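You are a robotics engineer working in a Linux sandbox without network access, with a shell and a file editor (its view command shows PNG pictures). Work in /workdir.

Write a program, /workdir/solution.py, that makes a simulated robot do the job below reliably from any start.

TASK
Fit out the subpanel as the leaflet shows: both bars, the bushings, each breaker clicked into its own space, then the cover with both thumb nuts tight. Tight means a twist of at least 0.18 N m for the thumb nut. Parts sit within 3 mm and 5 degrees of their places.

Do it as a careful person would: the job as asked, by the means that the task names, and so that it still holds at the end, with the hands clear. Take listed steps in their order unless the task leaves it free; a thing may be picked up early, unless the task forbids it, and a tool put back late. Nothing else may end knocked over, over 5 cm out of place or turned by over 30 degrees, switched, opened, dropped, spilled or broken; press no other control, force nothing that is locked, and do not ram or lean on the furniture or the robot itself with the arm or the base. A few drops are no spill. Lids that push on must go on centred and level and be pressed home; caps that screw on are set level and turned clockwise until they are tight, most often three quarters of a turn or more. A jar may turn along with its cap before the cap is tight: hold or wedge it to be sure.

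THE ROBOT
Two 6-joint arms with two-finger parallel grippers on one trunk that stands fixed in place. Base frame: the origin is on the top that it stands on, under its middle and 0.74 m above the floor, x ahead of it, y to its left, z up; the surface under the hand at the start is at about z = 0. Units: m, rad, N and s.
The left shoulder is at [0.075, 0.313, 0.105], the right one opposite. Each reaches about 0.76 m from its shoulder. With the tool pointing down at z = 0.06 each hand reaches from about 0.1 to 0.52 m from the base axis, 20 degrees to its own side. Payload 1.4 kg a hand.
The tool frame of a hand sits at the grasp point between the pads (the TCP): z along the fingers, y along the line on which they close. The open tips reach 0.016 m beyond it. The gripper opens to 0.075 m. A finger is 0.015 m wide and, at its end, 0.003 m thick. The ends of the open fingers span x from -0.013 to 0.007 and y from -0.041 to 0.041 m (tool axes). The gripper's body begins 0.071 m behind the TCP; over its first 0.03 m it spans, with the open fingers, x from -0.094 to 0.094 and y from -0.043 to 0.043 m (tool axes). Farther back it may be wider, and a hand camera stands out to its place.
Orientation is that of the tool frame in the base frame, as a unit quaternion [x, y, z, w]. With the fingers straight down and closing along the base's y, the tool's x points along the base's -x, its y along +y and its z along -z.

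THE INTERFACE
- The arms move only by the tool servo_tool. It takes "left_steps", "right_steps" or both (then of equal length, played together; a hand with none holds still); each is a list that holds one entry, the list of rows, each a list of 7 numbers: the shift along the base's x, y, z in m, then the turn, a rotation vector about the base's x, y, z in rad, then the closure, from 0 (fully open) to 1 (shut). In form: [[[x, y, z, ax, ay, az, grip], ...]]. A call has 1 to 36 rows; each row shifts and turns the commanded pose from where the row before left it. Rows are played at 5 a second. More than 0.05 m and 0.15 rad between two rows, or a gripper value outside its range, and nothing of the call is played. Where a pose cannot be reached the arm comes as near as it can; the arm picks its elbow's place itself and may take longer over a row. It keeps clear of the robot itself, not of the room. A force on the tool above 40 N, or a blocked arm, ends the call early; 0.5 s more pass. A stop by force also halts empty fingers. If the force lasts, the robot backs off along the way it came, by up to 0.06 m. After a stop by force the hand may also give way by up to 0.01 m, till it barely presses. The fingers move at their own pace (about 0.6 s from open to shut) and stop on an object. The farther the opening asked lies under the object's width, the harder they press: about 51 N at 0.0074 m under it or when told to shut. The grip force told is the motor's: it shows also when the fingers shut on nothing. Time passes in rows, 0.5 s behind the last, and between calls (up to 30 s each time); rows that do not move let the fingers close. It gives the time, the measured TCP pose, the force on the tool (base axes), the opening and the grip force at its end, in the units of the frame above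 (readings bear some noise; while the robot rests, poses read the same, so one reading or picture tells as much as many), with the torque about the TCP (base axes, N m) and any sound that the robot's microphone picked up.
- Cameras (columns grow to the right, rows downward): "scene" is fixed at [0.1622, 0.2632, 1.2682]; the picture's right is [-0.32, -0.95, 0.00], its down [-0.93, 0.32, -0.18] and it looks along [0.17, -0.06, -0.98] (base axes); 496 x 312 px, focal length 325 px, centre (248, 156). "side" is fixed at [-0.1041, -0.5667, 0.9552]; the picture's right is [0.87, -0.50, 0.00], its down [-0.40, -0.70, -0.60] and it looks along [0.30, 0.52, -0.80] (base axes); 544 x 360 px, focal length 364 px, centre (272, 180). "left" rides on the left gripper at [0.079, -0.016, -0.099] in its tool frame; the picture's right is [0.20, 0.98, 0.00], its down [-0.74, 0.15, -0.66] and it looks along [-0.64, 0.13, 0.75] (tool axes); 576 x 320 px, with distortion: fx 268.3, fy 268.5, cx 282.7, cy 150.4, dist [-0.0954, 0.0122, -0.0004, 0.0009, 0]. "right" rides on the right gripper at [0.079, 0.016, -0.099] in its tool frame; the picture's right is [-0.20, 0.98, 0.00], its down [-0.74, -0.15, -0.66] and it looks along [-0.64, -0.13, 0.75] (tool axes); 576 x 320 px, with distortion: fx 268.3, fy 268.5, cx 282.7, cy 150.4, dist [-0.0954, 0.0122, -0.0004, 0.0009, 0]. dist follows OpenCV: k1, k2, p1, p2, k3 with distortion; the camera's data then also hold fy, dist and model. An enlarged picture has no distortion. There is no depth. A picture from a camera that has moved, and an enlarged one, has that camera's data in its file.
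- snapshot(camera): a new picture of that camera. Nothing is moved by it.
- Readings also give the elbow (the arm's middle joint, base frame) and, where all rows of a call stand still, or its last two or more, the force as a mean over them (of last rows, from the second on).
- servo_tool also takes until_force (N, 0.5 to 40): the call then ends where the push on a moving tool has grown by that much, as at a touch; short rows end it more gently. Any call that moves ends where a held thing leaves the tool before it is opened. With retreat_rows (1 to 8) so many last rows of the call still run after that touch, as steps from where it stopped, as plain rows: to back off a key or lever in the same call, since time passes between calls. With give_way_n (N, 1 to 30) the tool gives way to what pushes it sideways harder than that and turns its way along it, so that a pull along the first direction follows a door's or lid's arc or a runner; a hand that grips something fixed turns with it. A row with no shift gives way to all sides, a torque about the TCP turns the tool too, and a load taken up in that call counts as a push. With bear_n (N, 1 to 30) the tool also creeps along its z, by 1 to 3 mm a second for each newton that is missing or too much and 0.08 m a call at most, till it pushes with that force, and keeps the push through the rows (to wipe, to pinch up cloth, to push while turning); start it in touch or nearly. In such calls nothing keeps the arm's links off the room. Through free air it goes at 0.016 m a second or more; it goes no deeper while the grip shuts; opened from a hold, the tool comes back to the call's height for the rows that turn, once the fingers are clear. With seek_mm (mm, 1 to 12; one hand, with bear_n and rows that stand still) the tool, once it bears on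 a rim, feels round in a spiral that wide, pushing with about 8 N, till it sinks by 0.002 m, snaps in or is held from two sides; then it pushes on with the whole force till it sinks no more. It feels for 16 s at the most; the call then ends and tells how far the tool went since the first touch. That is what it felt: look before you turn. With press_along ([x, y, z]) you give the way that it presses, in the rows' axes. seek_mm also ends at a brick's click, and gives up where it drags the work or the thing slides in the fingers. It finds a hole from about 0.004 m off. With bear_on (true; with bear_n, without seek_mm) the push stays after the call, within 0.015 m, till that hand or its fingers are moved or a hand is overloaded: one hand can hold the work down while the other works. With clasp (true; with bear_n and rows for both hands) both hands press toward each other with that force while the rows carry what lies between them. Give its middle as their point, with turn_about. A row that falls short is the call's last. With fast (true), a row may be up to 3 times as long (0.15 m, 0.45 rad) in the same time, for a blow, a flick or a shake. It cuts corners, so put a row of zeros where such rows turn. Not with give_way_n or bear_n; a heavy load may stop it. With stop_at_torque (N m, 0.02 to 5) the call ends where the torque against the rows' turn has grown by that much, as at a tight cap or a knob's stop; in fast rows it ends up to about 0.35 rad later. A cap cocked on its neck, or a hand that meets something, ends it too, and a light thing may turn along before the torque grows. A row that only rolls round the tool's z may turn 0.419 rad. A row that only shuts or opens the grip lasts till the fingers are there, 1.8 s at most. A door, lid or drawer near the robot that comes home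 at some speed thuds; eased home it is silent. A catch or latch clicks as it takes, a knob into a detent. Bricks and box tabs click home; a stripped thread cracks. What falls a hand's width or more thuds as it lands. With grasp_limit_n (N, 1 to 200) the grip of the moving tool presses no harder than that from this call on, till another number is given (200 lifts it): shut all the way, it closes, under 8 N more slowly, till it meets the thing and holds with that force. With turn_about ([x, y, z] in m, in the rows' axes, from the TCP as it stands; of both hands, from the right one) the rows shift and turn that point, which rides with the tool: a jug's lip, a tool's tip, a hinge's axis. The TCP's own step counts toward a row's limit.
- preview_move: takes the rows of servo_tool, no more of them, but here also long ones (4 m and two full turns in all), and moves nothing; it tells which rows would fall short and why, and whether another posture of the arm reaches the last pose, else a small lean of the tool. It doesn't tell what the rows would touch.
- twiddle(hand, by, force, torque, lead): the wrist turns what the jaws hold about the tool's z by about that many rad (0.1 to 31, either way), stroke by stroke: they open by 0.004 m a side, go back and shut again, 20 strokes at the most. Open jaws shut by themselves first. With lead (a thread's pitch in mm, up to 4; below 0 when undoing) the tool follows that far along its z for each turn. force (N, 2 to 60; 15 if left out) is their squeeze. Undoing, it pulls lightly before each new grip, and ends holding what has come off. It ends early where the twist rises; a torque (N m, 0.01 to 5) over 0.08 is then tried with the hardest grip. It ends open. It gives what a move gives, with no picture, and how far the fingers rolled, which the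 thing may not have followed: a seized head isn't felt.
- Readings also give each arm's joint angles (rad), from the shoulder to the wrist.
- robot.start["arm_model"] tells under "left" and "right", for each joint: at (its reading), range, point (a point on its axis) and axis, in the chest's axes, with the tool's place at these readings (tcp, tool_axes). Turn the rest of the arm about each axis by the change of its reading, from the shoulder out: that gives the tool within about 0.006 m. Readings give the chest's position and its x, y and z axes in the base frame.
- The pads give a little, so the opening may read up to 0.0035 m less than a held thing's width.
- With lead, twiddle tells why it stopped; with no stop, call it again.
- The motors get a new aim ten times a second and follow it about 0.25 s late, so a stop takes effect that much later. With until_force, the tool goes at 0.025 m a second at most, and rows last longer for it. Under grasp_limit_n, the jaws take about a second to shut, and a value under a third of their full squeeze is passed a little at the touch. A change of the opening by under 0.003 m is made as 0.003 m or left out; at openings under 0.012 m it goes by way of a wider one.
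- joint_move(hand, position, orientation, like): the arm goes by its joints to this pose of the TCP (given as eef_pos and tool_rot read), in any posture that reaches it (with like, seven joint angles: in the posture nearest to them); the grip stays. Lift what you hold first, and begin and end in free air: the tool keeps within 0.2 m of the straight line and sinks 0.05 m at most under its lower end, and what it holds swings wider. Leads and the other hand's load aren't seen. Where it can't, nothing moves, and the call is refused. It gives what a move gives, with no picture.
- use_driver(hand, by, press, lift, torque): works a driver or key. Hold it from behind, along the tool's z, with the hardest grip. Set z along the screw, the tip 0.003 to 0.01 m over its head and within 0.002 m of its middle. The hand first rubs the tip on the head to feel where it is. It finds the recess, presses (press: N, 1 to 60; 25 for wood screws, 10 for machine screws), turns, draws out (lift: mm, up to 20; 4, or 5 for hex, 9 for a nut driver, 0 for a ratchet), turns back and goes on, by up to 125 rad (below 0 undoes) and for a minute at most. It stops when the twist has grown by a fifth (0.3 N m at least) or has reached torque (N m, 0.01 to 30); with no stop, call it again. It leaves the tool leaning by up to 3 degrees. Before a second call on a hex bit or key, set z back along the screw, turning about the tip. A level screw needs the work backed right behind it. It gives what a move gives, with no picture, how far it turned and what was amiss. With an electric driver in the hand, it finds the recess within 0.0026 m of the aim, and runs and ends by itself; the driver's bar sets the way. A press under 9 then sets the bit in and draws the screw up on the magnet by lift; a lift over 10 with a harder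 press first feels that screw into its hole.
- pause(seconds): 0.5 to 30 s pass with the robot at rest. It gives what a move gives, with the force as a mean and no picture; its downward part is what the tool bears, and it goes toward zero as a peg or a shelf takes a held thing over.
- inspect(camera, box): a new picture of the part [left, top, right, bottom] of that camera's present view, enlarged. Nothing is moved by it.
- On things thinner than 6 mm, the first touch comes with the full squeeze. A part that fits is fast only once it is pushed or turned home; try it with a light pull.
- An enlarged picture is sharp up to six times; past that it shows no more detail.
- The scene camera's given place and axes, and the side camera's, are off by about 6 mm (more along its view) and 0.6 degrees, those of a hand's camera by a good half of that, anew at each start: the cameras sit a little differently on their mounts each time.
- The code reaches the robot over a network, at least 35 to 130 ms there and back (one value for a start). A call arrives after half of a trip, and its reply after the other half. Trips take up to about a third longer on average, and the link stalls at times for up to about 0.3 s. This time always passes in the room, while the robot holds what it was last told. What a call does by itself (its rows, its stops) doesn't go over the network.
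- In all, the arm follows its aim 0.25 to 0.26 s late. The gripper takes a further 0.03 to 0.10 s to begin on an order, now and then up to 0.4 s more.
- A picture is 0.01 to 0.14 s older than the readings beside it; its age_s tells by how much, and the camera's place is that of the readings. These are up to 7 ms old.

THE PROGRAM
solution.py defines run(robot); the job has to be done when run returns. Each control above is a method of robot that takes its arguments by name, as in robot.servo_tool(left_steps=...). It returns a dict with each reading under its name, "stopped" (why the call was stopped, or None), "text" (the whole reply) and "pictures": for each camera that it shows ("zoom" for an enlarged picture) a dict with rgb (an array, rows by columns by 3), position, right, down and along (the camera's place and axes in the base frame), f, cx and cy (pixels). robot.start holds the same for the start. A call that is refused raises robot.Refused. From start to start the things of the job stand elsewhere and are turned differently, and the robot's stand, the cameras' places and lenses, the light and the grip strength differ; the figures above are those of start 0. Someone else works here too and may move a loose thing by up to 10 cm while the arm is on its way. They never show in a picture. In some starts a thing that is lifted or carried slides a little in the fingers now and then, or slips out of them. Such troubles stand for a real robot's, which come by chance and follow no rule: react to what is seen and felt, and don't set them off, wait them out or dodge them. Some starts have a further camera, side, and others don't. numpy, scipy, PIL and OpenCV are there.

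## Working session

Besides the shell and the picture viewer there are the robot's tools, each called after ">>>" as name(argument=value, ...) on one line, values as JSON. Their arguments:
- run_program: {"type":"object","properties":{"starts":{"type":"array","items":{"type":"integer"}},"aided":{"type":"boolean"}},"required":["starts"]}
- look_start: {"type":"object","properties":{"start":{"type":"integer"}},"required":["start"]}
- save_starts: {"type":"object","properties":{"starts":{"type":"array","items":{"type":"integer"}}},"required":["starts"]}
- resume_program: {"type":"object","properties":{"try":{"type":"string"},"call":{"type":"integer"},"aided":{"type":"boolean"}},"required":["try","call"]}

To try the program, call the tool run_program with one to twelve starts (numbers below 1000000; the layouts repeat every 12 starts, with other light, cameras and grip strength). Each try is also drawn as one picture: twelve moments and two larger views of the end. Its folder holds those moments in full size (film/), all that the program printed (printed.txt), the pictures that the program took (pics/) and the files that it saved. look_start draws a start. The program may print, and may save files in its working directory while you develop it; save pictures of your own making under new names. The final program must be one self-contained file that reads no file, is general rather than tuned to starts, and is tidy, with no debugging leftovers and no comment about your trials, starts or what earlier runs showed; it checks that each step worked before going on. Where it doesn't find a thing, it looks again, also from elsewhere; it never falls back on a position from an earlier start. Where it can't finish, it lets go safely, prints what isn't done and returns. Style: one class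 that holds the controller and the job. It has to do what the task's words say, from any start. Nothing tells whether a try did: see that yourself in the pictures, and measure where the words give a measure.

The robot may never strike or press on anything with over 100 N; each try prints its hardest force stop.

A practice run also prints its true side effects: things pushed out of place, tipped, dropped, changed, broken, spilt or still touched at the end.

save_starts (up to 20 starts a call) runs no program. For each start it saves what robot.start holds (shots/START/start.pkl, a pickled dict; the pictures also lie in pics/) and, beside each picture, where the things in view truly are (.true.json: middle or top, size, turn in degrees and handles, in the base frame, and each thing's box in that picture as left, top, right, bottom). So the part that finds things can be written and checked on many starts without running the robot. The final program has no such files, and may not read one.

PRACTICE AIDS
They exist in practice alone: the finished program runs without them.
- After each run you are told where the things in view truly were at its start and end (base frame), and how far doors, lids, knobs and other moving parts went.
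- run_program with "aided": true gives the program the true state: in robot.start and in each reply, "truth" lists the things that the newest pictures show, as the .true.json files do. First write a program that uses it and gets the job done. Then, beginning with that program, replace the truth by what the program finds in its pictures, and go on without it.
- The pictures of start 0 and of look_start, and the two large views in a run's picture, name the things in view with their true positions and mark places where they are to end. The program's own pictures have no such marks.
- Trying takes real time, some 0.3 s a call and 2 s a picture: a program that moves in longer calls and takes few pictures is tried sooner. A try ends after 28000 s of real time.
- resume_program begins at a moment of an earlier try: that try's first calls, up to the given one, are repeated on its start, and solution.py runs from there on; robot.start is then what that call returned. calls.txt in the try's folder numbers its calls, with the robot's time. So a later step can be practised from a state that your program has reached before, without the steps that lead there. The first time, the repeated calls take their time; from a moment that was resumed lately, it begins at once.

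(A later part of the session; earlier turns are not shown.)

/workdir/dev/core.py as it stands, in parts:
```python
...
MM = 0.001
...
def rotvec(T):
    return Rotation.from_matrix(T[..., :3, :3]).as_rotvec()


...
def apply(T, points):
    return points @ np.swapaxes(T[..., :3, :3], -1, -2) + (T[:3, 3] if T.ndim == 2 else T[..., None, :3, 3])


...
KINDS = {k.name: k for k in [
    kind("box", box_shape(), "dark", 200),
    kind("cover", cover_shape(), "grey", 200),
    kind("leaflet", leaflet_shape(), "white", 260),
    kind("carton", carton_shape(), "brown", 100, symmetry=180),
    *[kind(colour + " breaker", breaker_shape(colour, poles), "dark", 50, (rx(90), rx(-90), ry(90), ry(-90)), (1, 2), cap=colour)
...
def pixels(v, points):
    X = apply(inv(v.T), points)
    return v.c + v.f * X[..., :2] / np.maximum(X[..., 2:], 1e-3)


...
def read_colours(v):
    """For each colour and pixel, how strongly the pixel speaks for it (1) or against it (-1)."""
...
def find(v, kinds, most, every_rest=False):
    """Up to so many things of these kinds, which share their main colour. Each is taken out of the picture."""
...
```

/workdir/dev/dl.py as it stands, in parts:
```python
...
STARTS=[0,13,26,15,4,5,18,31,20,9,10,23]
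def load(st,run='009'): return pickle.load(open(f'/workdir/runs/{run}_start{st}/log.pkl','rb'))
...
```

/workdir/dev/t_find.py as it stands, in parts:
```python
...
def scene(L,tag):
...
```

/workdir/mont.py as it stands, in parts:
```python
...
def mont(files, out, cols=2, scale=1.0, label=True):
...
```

```bash
cd /workdir; cat dev/cal1.py dev/cal2.py dev/dl.py dev/t_find.py mont.py; ls start0/pics shots/0 shots/0/pics runs/009_start0 runs/009_start0/film; cat shots/0/pics/000_scene.true.json | head -c 3000
```

```text
from mbox import *
from kin0 import *
par=pickle.load(open('/tmp/b3.pkl','rb'))[0]; par.update(pz=35); s=shape(*box(par),step=0.004)
out={}
for st,c in((0,[.27,.17]),(5,[.26,-.3]),(9,[.25,-.3]),(11,[.25,.27])):
    L=pickle.load(open(f'/workdir/runs/006_start{st}/log.pkl','rb')); B=[l for l in L if l['tag']=='box']
    I=np.array([cv2.GaussianBlur(l['pic']['rgb'].mean(2),(0,0),1) for l in B]); m=(np.percentile(I,92,axis=0)<np.percentile(I,95)*0.72).astype(np.uint8); m[:90]=0
    m=cv2.dilate(cv2.morphologyEx(m,cv2.MORPH_OPEN,np.ones((3,3),np.uint8)),np.ones((11,11),np.uint8))
    v=view(B[0]['pic']); v.mask=m; best=(0,)
    for dy in np.arange(-.09,.091,.03):
        for dx in(-.03,0,.03):
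            M,q,n=fit(v,s,coarse(v,s,inv(v.T)@pose([c[0]+dx,c[1]+dy,0]),24,(-8,-4,0,4,8),step=3))
            if q>best[0]: best=(q,v.T@M)
    TB=best[1]; R=[]
    for l in L:
        if l['tag']=='box':
            v=view(l['pic']); v.mask=m; M,q,n=fit(v,s,coarse(v,s,inv(v.T)@TB,36,(-4,-2,0,2,4),step=3)); R.append(NS(v=v,M=M,q=q,last=l['last'],tag='box',h=l['cam']))
        if l['tag']=='boxzoom':
            v=view(l['pic']); M,q,n=fit(v,s,R[-1].M,(4,3,2)); R.append(NS(v=v,M=M,q=q,last=l['last'],tag='zoom',h=l['cam']))
    print(st,TB[:3,3],np.round([r.q for r in R],1)); out[st]=R
V=[r.v for st in out for r in out[st] if r.tag=='zoom' or r is out[st][0]]+[r.v for r in out[9][::2]]; Ms=[r.M for st in out for r in out[st] if r.tag=='zoom' or r is out[st][0]]+[r.M for r in out[9][::2]]
par,Ms=bundle(box,par,[k for k in BOX if k not in('Y','fl')],V,Ms,reaches=(2,2,1.5,1.5,1.5))
import sys; sys.path.insert(0,'/workdir'); import mont
k=np.argsort([-((r.rgb[...,1].astype(int)-r.rgb[...,0])>25).sum() for r in V])[:3]
mont.mont([V[i].rgb[...,::-1] for i in k],'/workdir/v/a.png',3,1.1)
s=shape(*box(par),step=0.004)
for st in out:
    for r in out[st]: r.M,r.q,n=fit(r.v,s,r.M,(2,2)); r.T=r.v.T; r.v=None
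pickle.dump((par,out),open('/tmp/c1.pkl','wb'))
from kin0 import *
from scipy.optimize import least_squares
par,out=pickle.load(open('/tmp/c1.pkl','rb'))
for st,R in out.items():
    R=[r for r in R if r.tag=='box']; h=R[0].h; S=pickle.load(open(f'/workdir/shots/{st}/start.pkl','rb')); a=arm(S['arm_model'][h])
    C=pose([0.079,0.0163*(1 if h=='right' else -1),-0.0997],(inv(a.T0)@view(S['pictures'][h]).T)[:3,:3])
    Q=np.array([ik(a,r.T@inv(C),np.array(r.last[h+'_joint angles'])[IDX])[0] for r in R]); dq=np.sign(np.diff(Q,axis=0,prepend=Q[:1]))
    good=[i for i,r in enumerate(R) if r.q>0.6]
    def grav(q):
        T,P,A=fk(a,q,True); ms=[(1,(P[1]+P[2])/2,1.2),(2,(P[2]+P[3])/2,1.0),(3,P[4],0.5),(5,ap(T,np.array([-0.044,0,-0.1])),0.9)]
        return np.array([sum(m*np.cross(c-P[j],[0,0,-9.8])@A[j] for k,c,m in ms if k>=j) for j in range(6)])
    G=np.array([grav(q) for q in Q])
    for mode in('off','grav','dir','sign','scale','sin'):
        F={'off':0*G,'grav':G,'dir':dq,'sign':np.tanh(G/0.05),'scale':Q-Q.mean(0),'sin':Q-Q.mean(0)}[mode]
        def res(x,raw=False):
            TB=pose([x[0],x[1],0],rv([0,0,x[2]])); o=[]
            for i in good:
                T=fk(a,Q[i]+x[3:9]+x[15:21]*F[i]+(x[21:27]*(F[i]**2-(F**2).mean(0)) if mode=='sin' else 0))@C@twist(x[9:15])@inv(C); E=TB@inv(R[i].M)@inv(C)
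                o.append(np.r_[(T[:3,3]-E[:3,3])*1000,np.degrees(vr(T@inv(E)))*2])
            return np.array(o) if raw else np.r_[np.ravel(o),x[3:9]/0.05,x[9:12]/0.005,x[12:15]/0.01,x[15:]/0.1]
        T0=R[0].T@R[0].M; x=least_squares(res,np.r_[T0[:2,3],np.zeros(25)],loss='soft_l1').x
        print(st,mode,'rms',np.sqrt((res(x,1)**2).mean(0)).round(2),'off',np.degrees(x[3:9]).round(1),'x',np.degrees(x[15:21]).round(2), *(['cam',(x[9:12]*1000).round(1),x[:3]] if mode=='off' else []))
import sys,pickle,glob,time; sys.path.insert(0,'/workdir'); sys.path.insert(0,'/workdir/dev')
from core import *
import mont
np.set_printoptions(precision=4,suppress=True,linewidth=170)
STARTS=[0,13,26,15,4,5,18,31,20,9,10,23]
def load(st,run='009'): return pickle.load(open(f'/workdir/runs/{run}_start{st}/log.pkl','rb'))
def draw(v,items,scale=1,others=(),col=(0,255,0)):
    im=cv2.resize(v.rgb[...,::-1],None,fx=scale,fy=scale,interpolation=cv2.INTER_CUBIC)
    for s,T in items:
        for u in pixels(v,apply(T,s.edge[seen_edges(v,s,T,others)])): cv2.circle(im,tuple(np.round(((u+.5)*scale-.5)*8).astype(int)),5,col,-1,cv2.LINE_AA,3)
    return im
def stitch(pics):
    H,W=pics[0]['rgb'].shape[:2]; n=int(round(len(pics)**.5))
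    p=dict(pics[0]); p['rgb']=np.vstack([np.hstack([q['rgb'] for q in pics[j*n:j*n+n]]) for j in range(n)]); return p
def ortho(v,res=0.003,h=0):
    x,y=np.meshgrid(np.arange(0.8,-0.2,-res),np.arange(1.0,-1.05,-res),indexing='ij'); U=pixels(v,np.stack([x,y,0*x+h],-1)).astype(np.float32)
    return cv2.remap(cv2.GaussianBlur(v.rgb[...,::-1].copy(),(0,0),.8),U[...,0],U[...,1],cv2.INTER_LINEAR)
from dl import *
B={'left':(0.06,0.3),'right':(0.06,-0.3)}
def scene(L,tag):
    P=[l for l in L if l['tag']==tag]; v=view(stitch([l['pic'] for l in P])); last=P[0]['last']; tr={}
    for h in HANDS:
        q=inverse(B[h],pose(last[h+'_eef_pos'],Rotation.from_quat(last[h+'_tool_rot']).as_matrix()))[0]
        for b in arm_bodies(B[h],q,h,0.075): paint(v.blind,v,b)
    for b in TRUNK: paint(v.blind,v,b)
    for l in L:
        for t in l['truth'] or []: tr[(t['name'],tuple(np.round(t['centre'],2)))]=t
    return v,list(tr.values())
def detect(v):
    read_colours(v); K=KINDS; T=[]; tm=[]; t=time.time()
    for ks,n in((['box'],1),(['leaflet'],1),(['cover'],1),(['carton'],1),([c+' breaker' for c in('orange','yellow','blue','white')],7),(['bushing'],3),(['ground bar'],1),(['neutral bar'],1),(['nut'],2)):
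        tm.append(round(time.time()-t,1)); t=time.time(); T+=find(v,[K[k] for k in ks],n)
    return T,tm
if __name__=='__main__':
    ims=[]; keep=[]
    for st in map(int,sys.argv[2:]) if sys.argv[2:] else STARTS:
        v,tr=scene(load(st),sys.argv[1]); b0=v.blind.copy(); T,tm=detect(v); o=[]; used=set()
        for f in T:
            c=apply(f.T,f.kind.shape.centre); cand=[(norm(c[:2]-t['centre'][:2]),i) for i,t in enumerate(tr) if f.kind.name in t['name'].replace('double ','')]
            d,i=min(cand) if cand else (0,-1); used.add(i if d<.03 else -1)
            o.append('%s%s %.0f/%.2f'%('!!' if d>0.02 else '',''.join(w[:2] for w in f.kind.name.split()),d*1000,f.score))
        print(st,'%.0fs'%sum(tm),' '.join(o),'MISSING',[t['name'] for i,t in enumerate(tr) if i not in used])
        v.blind=b0; im=draw(v,[(f.kind.shape,f.T) for f in T]); im[b0>0]=im[b0>0]*0.7; ims.append(im); keep.append((st,T))
    pickle.dump([(st,[(f.kind.name,f.T) for f in T]) for st,T in keep],open('/tmp/found.pkl','wb'))
    for st,im in zip([k[0] for k in keep],ims): cv2.imwrite(f'/workdir/v/f{st}.png',im)
import sys, cv2, numpy as np
def mont(files, out, cols=2, scale=1.0, label=True):
    ims=[cv2.imread(f) if isinstance(f,str) else f for f in files]
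    ims=[cv2.resize(i,None,fx=scale,fy=scale,interpolation=cv2.INTER_CUBIC if scale>=1 else cv2.INTER_AREA) for i in ims]
    h=max(i.shape[0] for i in ims); w=max(i.shape[1] for i in ims)
    rows=(len(ims)+cols-1)//cols
    M=np.zeros((rows*h,cols*w,3),np.uint8)
    for k,i in enumerate(ims):
        r,c=divmod(k,cols)
        M[r*h:r*h+i.shape[0],c*w:c*w+i.shape[1]]=i
        if label and isinstance(files[k],str):
            cv2.putText(M,files[k][-34:],(c*w+3,r*h+12),cv2.FONT_HERSHEY_SIMPLEX,0.4,(0,255,0),1)
    cv2.imwrite(out,M)
if __name__=='__main__':
    mont(sys.argv[4:],sys.argv[1],int(sys.argv[2]),float(sys.argv[3]))
runs/009_start0:
calls.txt
film
film.png
log.pkl
pics
printed.txt
solution.py

runs/009_start0/film:
00_0s.png
01_0s.png
02_9s.png
03_9s.png
04_9s.png
05_16s.png
06_16s.png
07_24s.png
08_24s.png
09_24s.png
10_26s.png
11_26s.png

shots/0:
pics
start.pkl

shots/0/pics:
000_left.json
000_left.png
000_left.true.json
000_right.json
000_right.png
000_right.true.json
000_scene.json
000_scene.png
000_scene.true.json
000_side.json
000_side.png
000_side.true.json

start0/pics:
000_left.json
000_left.png
000_right.json
000_right.png
000_scene.json
000_scene.png
000_side.json
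000_side.png
{"time_s": 0.0, "things": [{"name": "neutral bar", "centre": [0.49, 0.297, 0.008], "size": [0.09, 0.014, 0.015], "yaw": -96.0, "tilt": 0, "foot_top_z": [0.0, 0.015], "box": [200, 135, 223, 144]}, {"name": "ground bar", "centre": [0.596, 0.421, 0.008], "size": [0.09, 0.014, 0.015], "yaw": -112.0, "tilt": 0, "foot_top_z": [0.0, 0.015], "box": [163, 122, 186, 128]}, {"name": "cable bushing", "centre": [0.636, 0.502, 0.013], "size": [0.032, 0.016, 0.026], "yaw": 3.0, "tilt": 0, "foot_top_z": [0.0, 0.026], "box": [148, 117, 156, 127]}, {"name": "cable bushing", "centre": [0.408, 0.335, 0.013], "size": [0.032, 0.016, 0.026], "yaw": 31.0, "tilt": 0, "foot_top_z": [0.0, 0.026], "box": [204, 157, 213, 166]}, {"name": "cable bushing", "centre": [0.435, 0.181, 0.013], "size": [0.032, 0.016, 0.026], "yaw": -93.0, "tilt": 0, "foot_top_z": [0.0, 0.026], "box": [239, 139, 248, 147]}, {"name": "subpanel cover", "centre": [0.355, 0.546, 0.021], "size": [0.294, 0.194, 0.022], "yaw": -97.0, "tilt": 2, "foot_top_z": [0.003, 0.038], "box": [119, 160, 203, 225]}, {"name": "orange double breaker", "centre": [0.419, -0.171, 0.025], "size": [0.05, 0.074, 0.069], "yaw": -139.0, "tilt": 90, "foot_top_z": [0.0, 0.05], "box": [319, 107, 342, 131]}, {"name": "yellow breaker", "centre": [0.207, -0.182, 0.012], "size": [0.025, 0.074, 0.069], "yaw": 104.0, "tilt": 90, "foot_top_z": [0.0, 0.025], "box": [337, 158, 359, 180]}, {"name": "white breaker", "centre": [0.496, 0.021, 0.012], "size": [0.025, 0.074, 0.069], "yaw": 27.0, "tilt": 90, "foot_top_z": [0.0, 0.025], "box": [264, 104, 285, 125]}, {"name": "blue breaker", "centre": [0.128, 0.049, 0.012], "size": [0.025, 0.074, 0.069], "yaw": -124.0, "tilt": 90, "foot_top_z": [0.0, 0.025], "box": [294, 196, 314, 218]}, {"name": "yellow breaker",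 "centre": [0.274, -0.424, 0.012], "size": [0.025, 0.074, 0.069], "yaw": 107.0, "tilt": 90, "foot_top_z": [0.0, 0.025], "box": [387, 123, 409, 145]}, {"name": "yellow breaker", "centre": [0.427, 0.043, 0.012], "size": [0.025, 0.074, 0.069], "yaw": 178.0, "tilt": 90, "foot_top_z": [0.0, 0.025], "box": [267, 125, 288, 143]}, {"name": "white breaker", "centre": [0.51, -0.285, 0.012], "size": [0.025, 0.074, 0.069], "yaw": -170.0, "tilt": 90, "foot_top_z": [0.0, 0.025], "box": [336, 82, 354, 102]}, {"name": "thumb nut", "centre": [0.098, -0.182, 0.008], "size": [0.025, 0.025, 0.015], "yaw": 163.0, "tilt": 0, "foot_top_z": [0.0, 0.015], "box": [357, 191, 364, 197]}, {"name": "thumb nut", "centre": [0.502, -0.064, 0.008], "size": [0.025, 0.025, 0.015], "yaw": 101.0, "tilt": 0, "foot_top_z": [0.0, 0.015], "box": [292, 105, 299, 112]}, {"name": "cable staple carton", "centre": [0.67, -0.35, 0.035], "size": [0.13, 0.09, 0.07], "yaw": -99.0, "tilt": 0, "foot_top_z": [0.0, 0.07], "box": [328, 32, 367, 65]}]}
```

View /workdir/start0/pics/000_side.png

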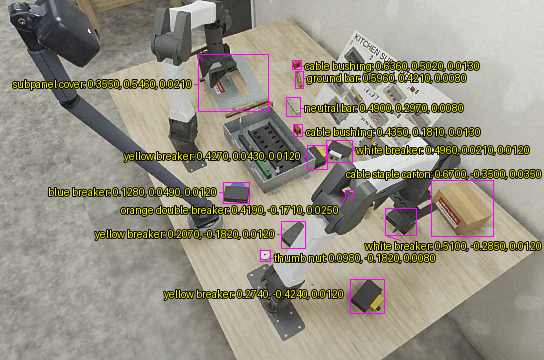

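```bash
cd /workdir; ls v | head -100; ls runs/004_start2 runs/004_start14 runs/005_start14 runs/003_start2/pics runs/002_start2/pics| head -80; python3 - <<'E'
import sys; sys.path.insert(0,'/workdir/dev')
from dl import *
for st in range(12):
    import json
    th={}
    for f in glob.glob(f'/workdir/shots/{st}/pics/*.true.json'):
        for t in json.load(open(f))['things']: th[(t['name'],tuple(t['centre']))]=t
    print(st,' '.join('%s(%.2f,%.2f)'%(''.join(w[:2] for w in t['name'].split()),*t['centre'][:2]) for t in th.values()))
E
```

```text
a.png
b.png
c.png
f0.png
f10.png
f13.png
f15.png
f18.png
f20.png
f23.png
f26.png
f31.png
f4.png
f5.png
f9.png
runs/002_start2/pics:
000_left.json
000_left.png
000_right.json
000_right.png
000_scene.json
000_scene.png
000_side.json
000_side.png
001_zoom.json
001_zoom.png
002_zoom.json
002_zoom.png
003_zoom.json
003_zoom.png
004_zoom.json
004_zoom.png
005_zoom.json
005_zoom.png
006_zoom.json
006_zoom.png

runs/003_start2/pics:
000_left.json
000_left.png
000_right.json
000_right.png
000_scene.json
000_scene.png
000_side.json
000_side.png
051_right.json
051_right.png
052_zoom.json
052_zoom.png

runs/004_start14:
calls.txt
film
film.png
log.pkl
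pics
printed.txt
solution.py

runs/004_start2:
calls.txt
film
film.png
log.pkl
pics
printed.txt
solution.py

runs/005_start14:
calls.txt
film
film.png
log.pkl
pics
printed.txt
solution.py
0 neba(0.49,0.30) grba(0.60,0.42) cabu(0.64,0.50) cabu(0.41,0.34) cabu(0.43,0.18) suco(0.35,0.55) ordobr(0.42,-0.17) yebr(0.21,-0.18) whbr(0.50,0.02) blbr(0.13,0.05) yebr(0.27,-0.42) yebr(0.43,0.04) whbr(0.51,-0.28) thnu(0.10,-0.18) thnu(0.50,-0.06) castca(0.67,-0.35)
1 neba(0.44,0.29) grba(0.61,0.47) cabu(0.47,0.18) cabu(0.52,-0.05) cabu(0.42,0.15) suco(0.29,0.52) ordobr(0.32,-0.19) yebr(0.24,-0.35) whbr(0.44,-0.26) blbr(0.13,0.01) yebr(0.34,-0.29) yebr(0.14,-0.11) whbr(0.47,0.06) thnu(0.34,-0.10) thnu(0.47,-0.03) castca(0.67,-0.35)
2 neba(0.57,-0.08) grba(0.45,-0.14) cabu(0.43,-0.02) cabu(0.46,0.05) cabu(0.41,-0.30) suco(0.28,0.04) ordobr(0.44,-0.73) yebr(0.25,-0.73) whbr(0.16,-0.63) blbr(0.09,-0.80) yebr(0.42,-0.58) yebr(0.42,-0.45) whbr(0.32,-0.56) thnu(0.20,-0.52) thnu(0.31,-0.48)
3 neba(0.53,0.37) grba(0.54,0.53) cabu(0.32,0.32) cabu(0.46,0.23) cabu(0.52,0.18) suco(0.29,0.54) ordobr(0.35,-0.22) yebr(0.13,0.07) whbr(0.43,0.04) blbr(0.46,-0.09) yebr(0.21,-0.35) yebr(0.43,0.14) whbr(0.12,-0.10) thnu(0.45,-0.22) thnu(0.28,-0.09) castca(0.67,-0.35)
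4 neba(0.48,0.20) grba(0.57,0.00) cabu(0.40,-0.23) cabu(0.46,-0.38) cabu(0.30,-0.53) suco(0.37,0.08) ordobr(0.05,-0.50) yebr(0.20,-0.50) whbr(0.18,-0.63) blbr(0.39,-0.49) yebr(0.31,-0.67) yebr(0.17,-0.85) whbr(0.34,-0.83) thnu(0.07,-0.64) thnu(0.39,-0.57) le(0.61,-0.31)
5 neba(0.46,-0.16) grba(0.55,0.07) cabu(0.44,-0.24) cabu(0.48,-0.08) cabu(0.30,-0.52) suco(0.41,0.17) ordobr(0.38,-0.55) yebr(0.48,-0.33) whbr(0.50,-0.78) blbr(0.26,-0.63) yebr(0.18,-0.86) yebr(0.37,-0.70) whbr(0.14,-0.71) thnu(0.26,-0.87) thnu(0.15,-0.52) le(0.66,-0.44)
6 neba(0.50,0.14) grba(0.46,-0.04) cabu(0.48,-0.12) cabu(0.37,-0.26) cabu(0.23,-0.52) suco(0.29,0.09) ordobr(0.42,-0.63) yebr(0.30,-0.53) whbr(0.10,-0.56) blbr(0.17,-0.73) yebr(0.30,-0.71) yebr(0.44,-0.28) whbr(0.42,-0.46) thnu(0.49,-0.64) thnu(0.40,-0.75)
7 neba(0.46,0.08) grba(0.57,0.03) cabu(0.50,-0.16) cabu(0.50,-0.04) cabu(0.45,-0.44) suco(0.27,0.07) ordobr(0.51,-0.56) yebr(0.44,-0.24) whbr(0.26,-0.50) blbr(0.03,-0.53) yebr(0.37,-0.71) yebr(0.40,-0.56) whbr(0.09,-0.65) thnu(0.22,-0.83) thnu(0.38,-0.79) le(0.66,-0.27)
8 neba(0.53,0.79) grba(0.58,0.69) cabu(0.49,0.27) cabu(0.47,0.67) cabu(0.42,0.53) suco(0.28,0.67) ordobr(0.04,-0.11) yebr(0.45,0.38) whbr(0.13,0.05) blbr(0.33,-0.16) yebr(0.31,0.10) yebr(0.43,0.17) whbr(0.41,0.04) thnu(0.32,0.18) thnu(0.31,0.03) castca(0.67,-0.15)
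9 neba(0.42,0.09) grba(0.57,0.01) cabu(0.42,-0.02) cabu(0.41,-0.24) cabu(0.37,-0.54) suco(0.23,0.11) ordobr(0.02,-0.63) yebr(0.32,-0.73) whbr(0.37,-0.62) blbr(0.26,-0.49) yebr(0.09,-0.52) yebr(0.43,-0.32) whbr(0.40,-0.47) thnu(0.20,-0.56) thnu(0.20,-0.80) le(0.62,-0.32)
10 neba(0.35,0.24) grba(0.57,-0.04) cabu(0.51,0.01) cabu(0.42,-0.37) cabu(0.45,-0.29) suco(0.23,0.01) ordobr(0.21,-0.81) yebr(0.29,-0.50) whbr(0.40,-0.64) blbr(0.30,-0.59) yebr(0.35,-0.80) yebr(0.12,-0.70) whbr(0.10,-0.56) thnu(0.12,-0.37) thnu(0.43,-0.49)
11 neba(0.45,0.64) grba(0.52,0.71) cabu(0.44,0.33) cabu(0.56,0.58) cabu(0.45,0.53) suco(0.23,0.57) ordobr(0.42,0.14) yebr(0.04,-0.13) whbr(0.25,-0.15) blbr(0.31,-0.19) yebr(0.19,-0.37) yebr(0.46,-0.08) whbr(0.37,-0.36) thnu(0.31,-0.08) thnu(0.44,0.03) castca(0.62,-0.30)
```

```bash
cd /workdir; python3 - <<'E'
import sys; sys.path.insert(0,'/workdir/dev')
from dl import *
L=pickle.load(open('runs/006_start9/log.pkl','rb'))
print([l['tag'] for l in L])
B=[l for l in L if l['tag']=='box']
ims=[B[0]['pic']['rgb'][...,::-1],B[3]['pic']['rgb'][...,::-1]]
L=pickle.load(open('runs/005_start14/log.pkl','rb'))
print([l['tag'] for l in L])
ims+=[L[k]['pic']['rgb'][...,::-1] for k in (1,len(L)//2)]
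mont.mont([np.ascontiguousarray(i) for i in ims],'v/a.png',2,1.3)
E
```

```text
['box', 'tips', 'box', 'box', 'box', 'boxzoom', 'box', 'box', 'box', 'boxzoom', 'box', 'box', 'box', 'boxzoom', 'box', 'box', 'box', 'boxzoom', 'box', 'box', 'box', 'boxzoom', 'box', 'box', 'box', 'boxzoom', 'box', 'box', 'box', 'boxzoom', 'box', 'box', 'box', 'boxzoom', 'box', 'box', 'box', 'boxzoom', 'box', 'box', 'box', 'boxzoom', 'box', 'box', 'box', 'boxzoom', 'box', 'box', 'box', 'boxzoom', 'grip', 'tips', 'grip', 'tips', 'grip', 'tips', 'gripper', 'gripper', 'gripper', 'gripper']
['full', 'white', 'full', 'white', 'full', 'white', 'full', 'white', 'full', 'white2', 'full', 'white2', 'full', 'white2', 'full', 'white2', 'full', 'nut', 'full', 'nut', 'full', 'bush', 'full', 'bush', 'full', 'bush', 'full', 'bush', 'full', 'bar', 'full', 'bar', 'full', 'bar', 'full', 'orange', 'full', 'orange', 'full', 'orange']
```

View /workdir/v/a.png

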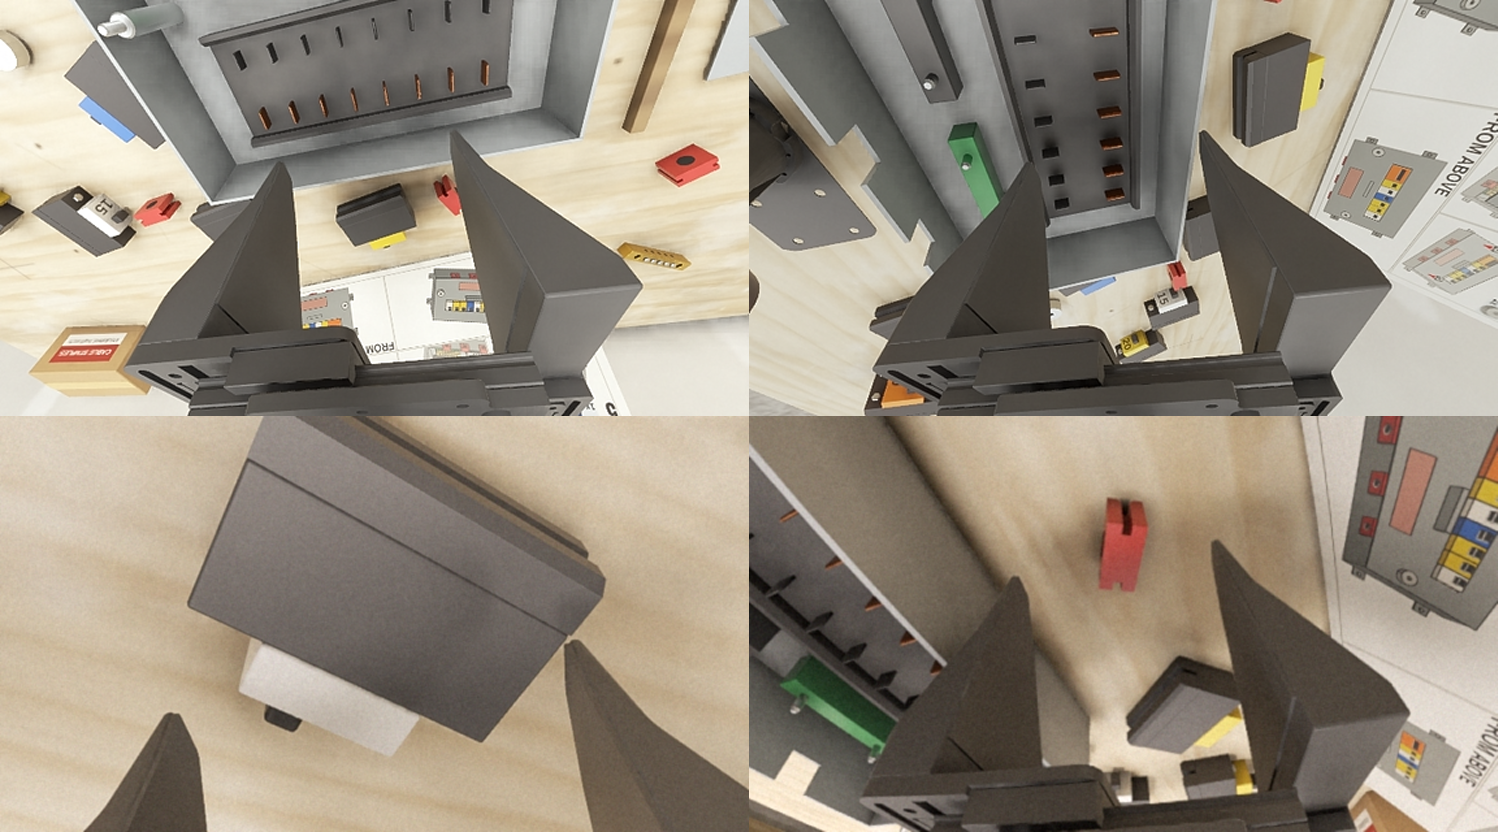

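View /workdir/v/f9.png

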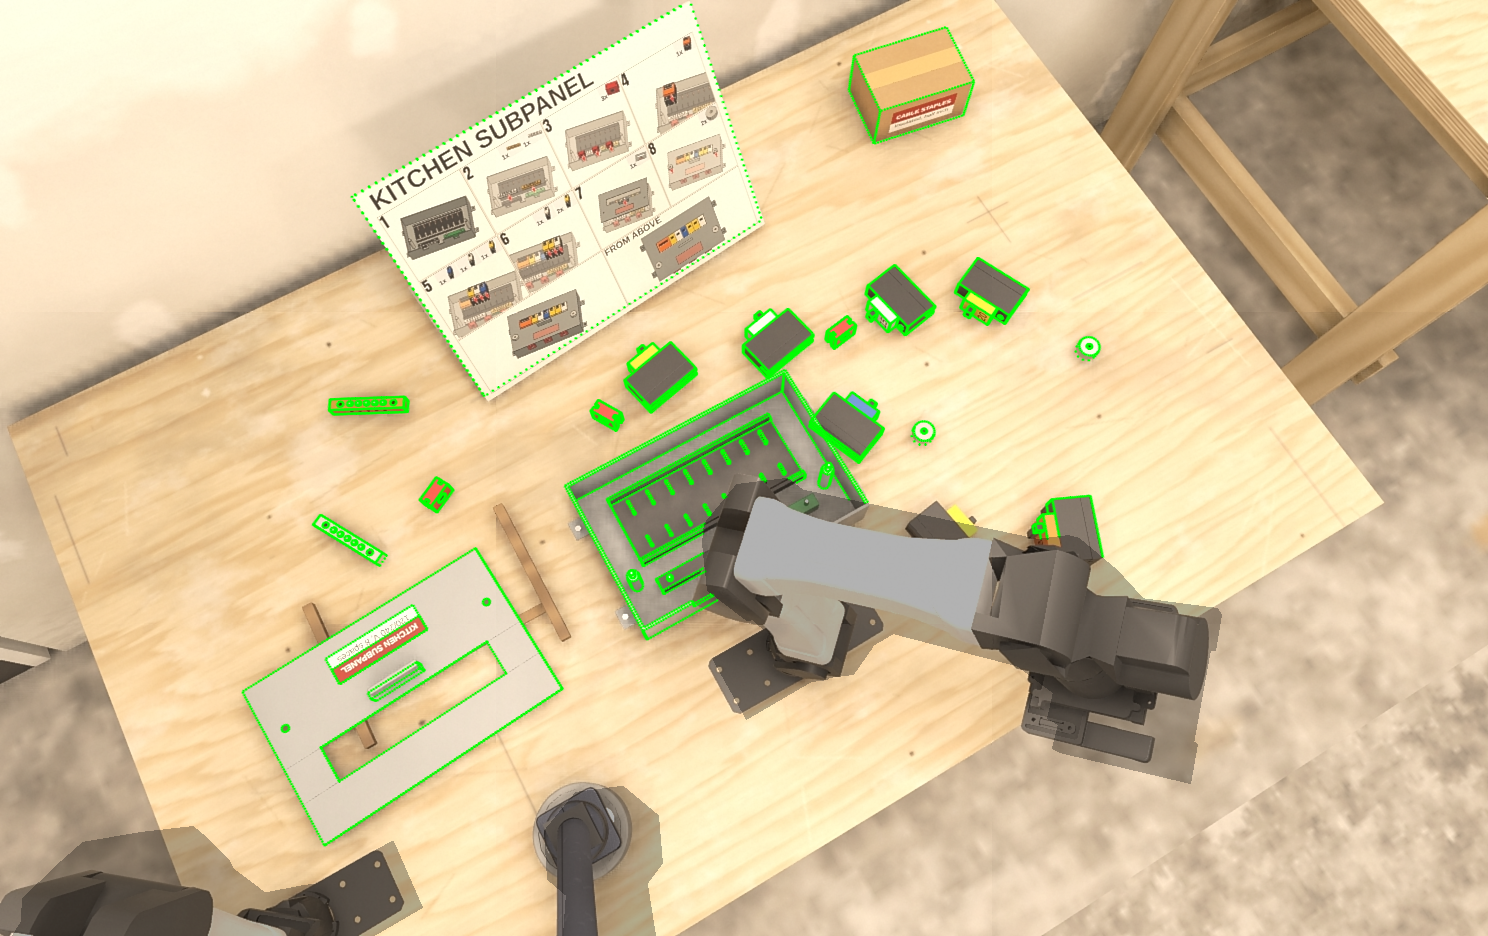

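```bash
cd /workdir; cat dev/kin0.py; python3 - <<'E'
import sys; sys.path.insert(0,'/workdir/dev')
from dl import *
S=pickle.load(open('shots/0/start.pkl','rb'))
print({k:v for k,v in S.items() if k not in('pictures','text','arm_model')})
print(S['arm_model']['right'])
print({k:v for k,v in S['pictures']['right'].items() if k!='rgb'})
L=load(0); l=[l for l in L if l['tag']=='over'][1]; print({k:v for k,v in l['pic'].items() if k!='rgb'}, l['last'])
ims=[]
from t_find import scene
for st in STARTS:
    v,tr=scene(load(st),'park'); read_colours(v); f=find(v,[KINDS['box']],1); f=find(v,[KINDS['leaflet']],1)[0]
    u,w=np.meshgrid(np.linspace(230,-230,460),np.linspace(1.05,-0.05,330))
    P=np.stack([-96+138*w,u,1+263*w],-1)*MM
    U=pixels(v,apply(f.T,P.reshape(-1,3))).reshape(330,460,2).astype(np.float32)
    ims.append(cv2.remap(v.rgb[...,::-1].copy(),U[...,0],U[...,1],cv2.INTER_CUBIC)); print(st,round(f.score,2),f.T[:3,3],np.degrees(rotvec(f.T)).round(1))
mont.mont(ims,'v/a.png',4,1)
E
```

```text
from vis0 import *
IDX=[0,1,3,4,5,6]
def arm(m):
    a=NS(at=np.array(m['at'])[IDX],rng=np.array(m['range'])[IDX],pt=np.array(m['point'])[IDX]+[0,0,.105],ax=np.array(m['axis'])[IDX])
    a.ax/=np.linalg.norm(a.ax,axis=1)[:,None]
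    a.T0=pose(np.array(m['tcp'])+[0,0,.105],Rot.from_matrix(np.array(m['tool_axes']).T).as_matrix()); return a
def fk(a,q,full=False):
    T=np.eye(4); P=[];A=[]
    for i in range(6):
        P.append(ap(T,a.pt[i])); A.append(T[:3,:3]@a.ax[i])
        R=rv(a.ax[i]*(q[i]-a.at[i])); T=T@pose(a.pt[i]-R@a.pt[i],R)
    return (T@a.T0,np.array(P),np.array(A)) if full else T@a.T0
def ik(a,T,q):
    q=np.array(q,float)
    for it in range(40):
        C,P,A=fk(a,q,True); e=np.r_[T[:3,3]-C[:3,3],0.2*vr(T@inv(C))]
        if np.linalg.norm(e)<1e-5: break
        J=np.r_[np.cross(A,C[:3,3]-P).T,0.2*A.T]; d=np.linalg.solve(J.T@J+1e-5*np.eye(6),J.T@e); q+=d*min(1,0.4/abs(d).max())
    return q,np.linalg.norm(e)
def margin(a,q): return np.minimum(q-a.rng[:,0],a.rng[:,1]-q).min()
{'stopped': None, 'time_s': 0.0, 'left_eef_pos': [0.2316, 0.4985, 0.1086], 'left_tool_rot': [-0.001, 1.0, 0.002, -0.005], 'left_wrist_force': [0.7, 0.0, 1.1], 'left_ft_torque': [-0.01, 0.01, 0.02], 'left_finger_gap': 0.0749, 'left_grip_force': 0.0, 'left_joint angles': [-0.738, 0.087, 0.0, 1.801, 1.258, 1.58, -0.737], 'left_elbow': [0.0922, 0.3291, 0.368], 'right_eef_pos': [0.399, -0.2971, 0.1308], 'right_tool_rot': [0.002, 1.0, 0.003, 0.003], 'right_wrist_force': [-0.3, -0.4, -0.3], 'right_ft_torque': [0.0, 0.03, -0.02], 'right_finger_gap': 0.0749, 'right_grip_force': 0.0, 'right_joint angles': [0.005, 0.435, 0.0, 1.271, 1.431, 1.566, 0.009], 'right_elbow': [0.1909, -0.2991, 0.3451], 'chest position': [0.0001, -0.0002, 0.105], 'chest axes': [[1.0, 0.0, 0.0], [0.0, 1.0, 0.0], [0.0, 0.0, 1.0]]}
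{'at': [0.00471, 0.43371, 0.0, 1.2706, 1.43204, 1.56556, 0.00925], 'range': [[-2.58309, 3.01942], [-1.53589, 2.05949], [0.0, 0.0], [0.03491, 3.05433], [-1.53589, 1.53589], [0.03491, 3.10669], [-2.05949, 2.05949]], 'point': [[0.06, -0.3, -0.0409], [0.08, -0.2999, 0.0], [0.08, -0.2999, 0.0], [0.191, -0.2994, 0.2396], [0.4418, -0.2982, 0.2664], [0.4817, -0.298, 0.1926], [0.4423, -0.298, 0.1571]], 'axis': [[0.0, 0.0, 1.0], [-0.0047, 1.0, 0.0], [0.0, 0.0, 0.0], [-0.0047, 1.0, 0.0], [-0.0047, 1.0, 0.0], [-1.0, -0.0047, -0.0052], [0.0052, 0.0052, -1.0]], 'slides': [False, False, False, False, False, False, False], 'tcp': [0.399, -0.2971, 0.0259], 'tool_axes': [[-1.0, 0.0045, -0.0052], [0.0045, 1.0, 0.0053], [0.0052, 0.0052, -1.0]]}
{'position': array([ 0.3196, -0.2809,  0.2305]), 'right': array([0.2069, 0.9784, 0.0058]), 'down': array([ 0.7345, -0.1592,  0.6596]), 'along': array([ 0.6463, -0.1322, -0.7516]), 'f': 268.3, 'cx': 282.7, 'cy': 150.4, 'fy': 268.5, 'dist': array([-0.0954,  0.0122, -0.0004,  0.0009,  0.    ]), 'model': 'radial', 'age_s': 0.024}
{'position': array([ 0.1571, -0.3948,  0.3148]), 'right': array([0.8629, 0.4921, 0.1159]), 'down': array([ 0.0054, -0.2382,  0.9712]), 'along': array([ 0.5054, -0.8373, -0.2083]), 'f': 228.3, 'cx': 283.1, 'cy': 149.4, 'age_s': 0.019} {'stopped': None, 'time_s': 8.6, 'left_eef_pos': [0.2194, 0.0983, 0.2848], 'left_tool_rot': [0.41, 0.856, -0.137, 0.284], 'left_wrist_force': [-0.8, -0.5, 0.3], 'left_ft_torque': [-0.03, 0.03, 0.03], 'left_finger_gap': 0.0749, 'left_grip_force': 0.1, 'left_joint angles': [0.904, -0.298, 0.0, 1.491, 1.306, 1.576, 0.009], 'left_elbow': [0.0239, 0.3452, 0.3571], 'right_eef_pos': [0.2215, -0.5009, 0.2831], 'right_tool_rot': [0.407, 0.856, -0.141, 0.287], 'right_wrist_force': [0.6, -0.4, 1.8], 'right_ft_torque':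 [0.01, 0.02, 0.06], 'right_finger_gap': 0.0749, 'right_grip_force': 0.1, 'right_joint angles': [-0.89, -0.307, 0.0, 1.51, 1.288, 1.576, -0.003], 'right_elbow': [0.0221, -0.2532, 0.357], "left joints allow a turn about the tool's z of": [2.269, -2.094], "right joints allow a turn about the tool's z of": [2.094, -2.094], 'chest position': [0.0001, -0.0002, 0.105], 'chest axes': [[1.0, 0.0, 0.0], [0.0, 1.0, 0.0], [0.0, 0.0, 1.0]], 'truth': [{'name': 'neutral bar', 'centre': [0.49, 0.297, 0.008], 'size': [0.09, 0.014, 0.015], 'yaw': -96.0, 'tilt': 0, 'foot_top_z': [0.0, 0.015]}, {'name': 'ground bar', 'centre': [0.596, 0.421, 0.008], 'size': [0.09, 0.014, 0.015], 'yaw': -112.0, 'tilt': 0, 'foot_top_z': [0.0, 0.015]}, {'name': 'cable bushing', 'centre': [0.636, 0.502, 0.013], 'size': [0.032, 0.016, 0.026], 'yaw': 3.0, 'tilt': 0, 'foot_top_z': [0.0, 0.026]}, {'name': 'cable bushing', 'centre': [0.408, 0.335, 0.013], 'size': [0.032, 0.016, 0.026], 'yaw': 31.0, 'tilt': 0, 'foot_top_z': [0.0, 0.026]}, {'name': 'cable bushing', 'centre': [0.435, 0.181, 0.013], 'size': [0.032, 0.016, 0.026], 'yaw': -93.0, 'tilt': 0, 'foot_top_z': [0.0, 0.026]}, {'name': 'subpanel cover', 'centre': [0.355, 0.546, 0.021], 'size': [0.294, 0.194, 0.022], 'yaw': -97.0, 'tilt': 2, 'foot_top_z': [0.003, 0.038]}, {'name': 'orange double breaker', 'centre': [0.419, -0.171, 0.025], 'size': [0.05, 0.074, 0.069], 'yaw': -139.0, 'tilt': 90, 'foot_top_z': [0.0, 0.05]}, {'name': 'yellow breaker', 'centre': [0.207, -0.182, 0.012], 'size': [0.025, 0.074, 0.069], 'yaw': 104.0, 'tilt': 90, 'foot_top_z': [0.0, 0.025]}, {'name': 'white breaker', 'centre': [0.496, 0.021, 0.012], 'size': [0.025, 0.074, 0.069], 'yaw': 27.0, 'tilt': 90, 'foot_top_z': [0.0, 0.025]}, {'name': 'blue breaker', 'centre': [0.128, 0.049, 0.012],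 'size': [0.025, 0.074, 0.069], 'yaw': -124.0, 'tilt': 90, 'foot_top_z': [0.0, 0.025]}, {'name': 'yellow breaker', 'centre': [0.274, -0.424, 0.012], 'size': [0.025, 0.074, 0.069], 'yaw': 107.0, 'tilt': 90, 'foot_top_z': [0.0, 0.025]}, {'name': 'yellow breaker', 'centre': [0.427, 0.043, 0.012], 'size': [0.025, 0.074, 0.069], 'yaw': 178.0, 'tilt': 90, 'foot_top_z': [0.0, 0.025]}, {'name': 'white breaker', 'centre': [0.51, -0.285, 0.012], 'size': [0.025, 0.074, 0.069], 'yaw': -170.0, 'tilt': 90, 'foot_top_z': [0.0, 0.025]}, {'name': 'thumb nut', 'centre': [0.098, -0.182, 0.008], 'size': [0.025, 0.025, 0.015], 'yaw': 163.0, 'tilt': 0, 'foot_top_z': [0.0, 0.015]}, {'name': 'thumb nut', 'centre': [0.502, -0.064, 0.008], 'size': [0.025, 0.025, 0.015], 'yaw': 101.0, 'tilt': 0, 'foot_top_z': [0.0, 0.015]}]}
0 1.89 [ 0.666   0.0727 -0.0001] [0.2 1.3 2.3]
13 1.99 [ 0.6557  0.1295 -0.002 ] [0.  0.4 2.7]
26 1.48 [ 0.5976 -0.395  -0.0016] [ 0.8 -0.1 10.3]
15 1.93 [0.696  0.1329 0.0011] [-0.1  0.3  1.3]
4 1.77 [ 0.6276 -0.3067  0.003 ] [0.1 0.4 4.8]
5 1.92 [ 0.667  -0.4309 -0.0018] [ 0.3  0.3 -3.9]
18 1.35 [ 0.6082 -0.3434 -0.0004] [ 0.3 -0.2  2.2]
31 1.69 [ 0.668  -0.2691 -0.0012] [ 0.1  1.3 -1.2]
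20 1.55 [ 0.656   0.4153 -0.0002] [ 0.2  0.8 -3.9]
9 1.8 [ 0.6332 -0.3081  0.0037] [0.  0.7 6.1]
10 1.75 [ 0.6254 -0.3132  0.0014] [0.  1.4 4.5]
23 1.36 [0.6549 0.2624 0.0001] [-0.  -0.5  0.6]
```

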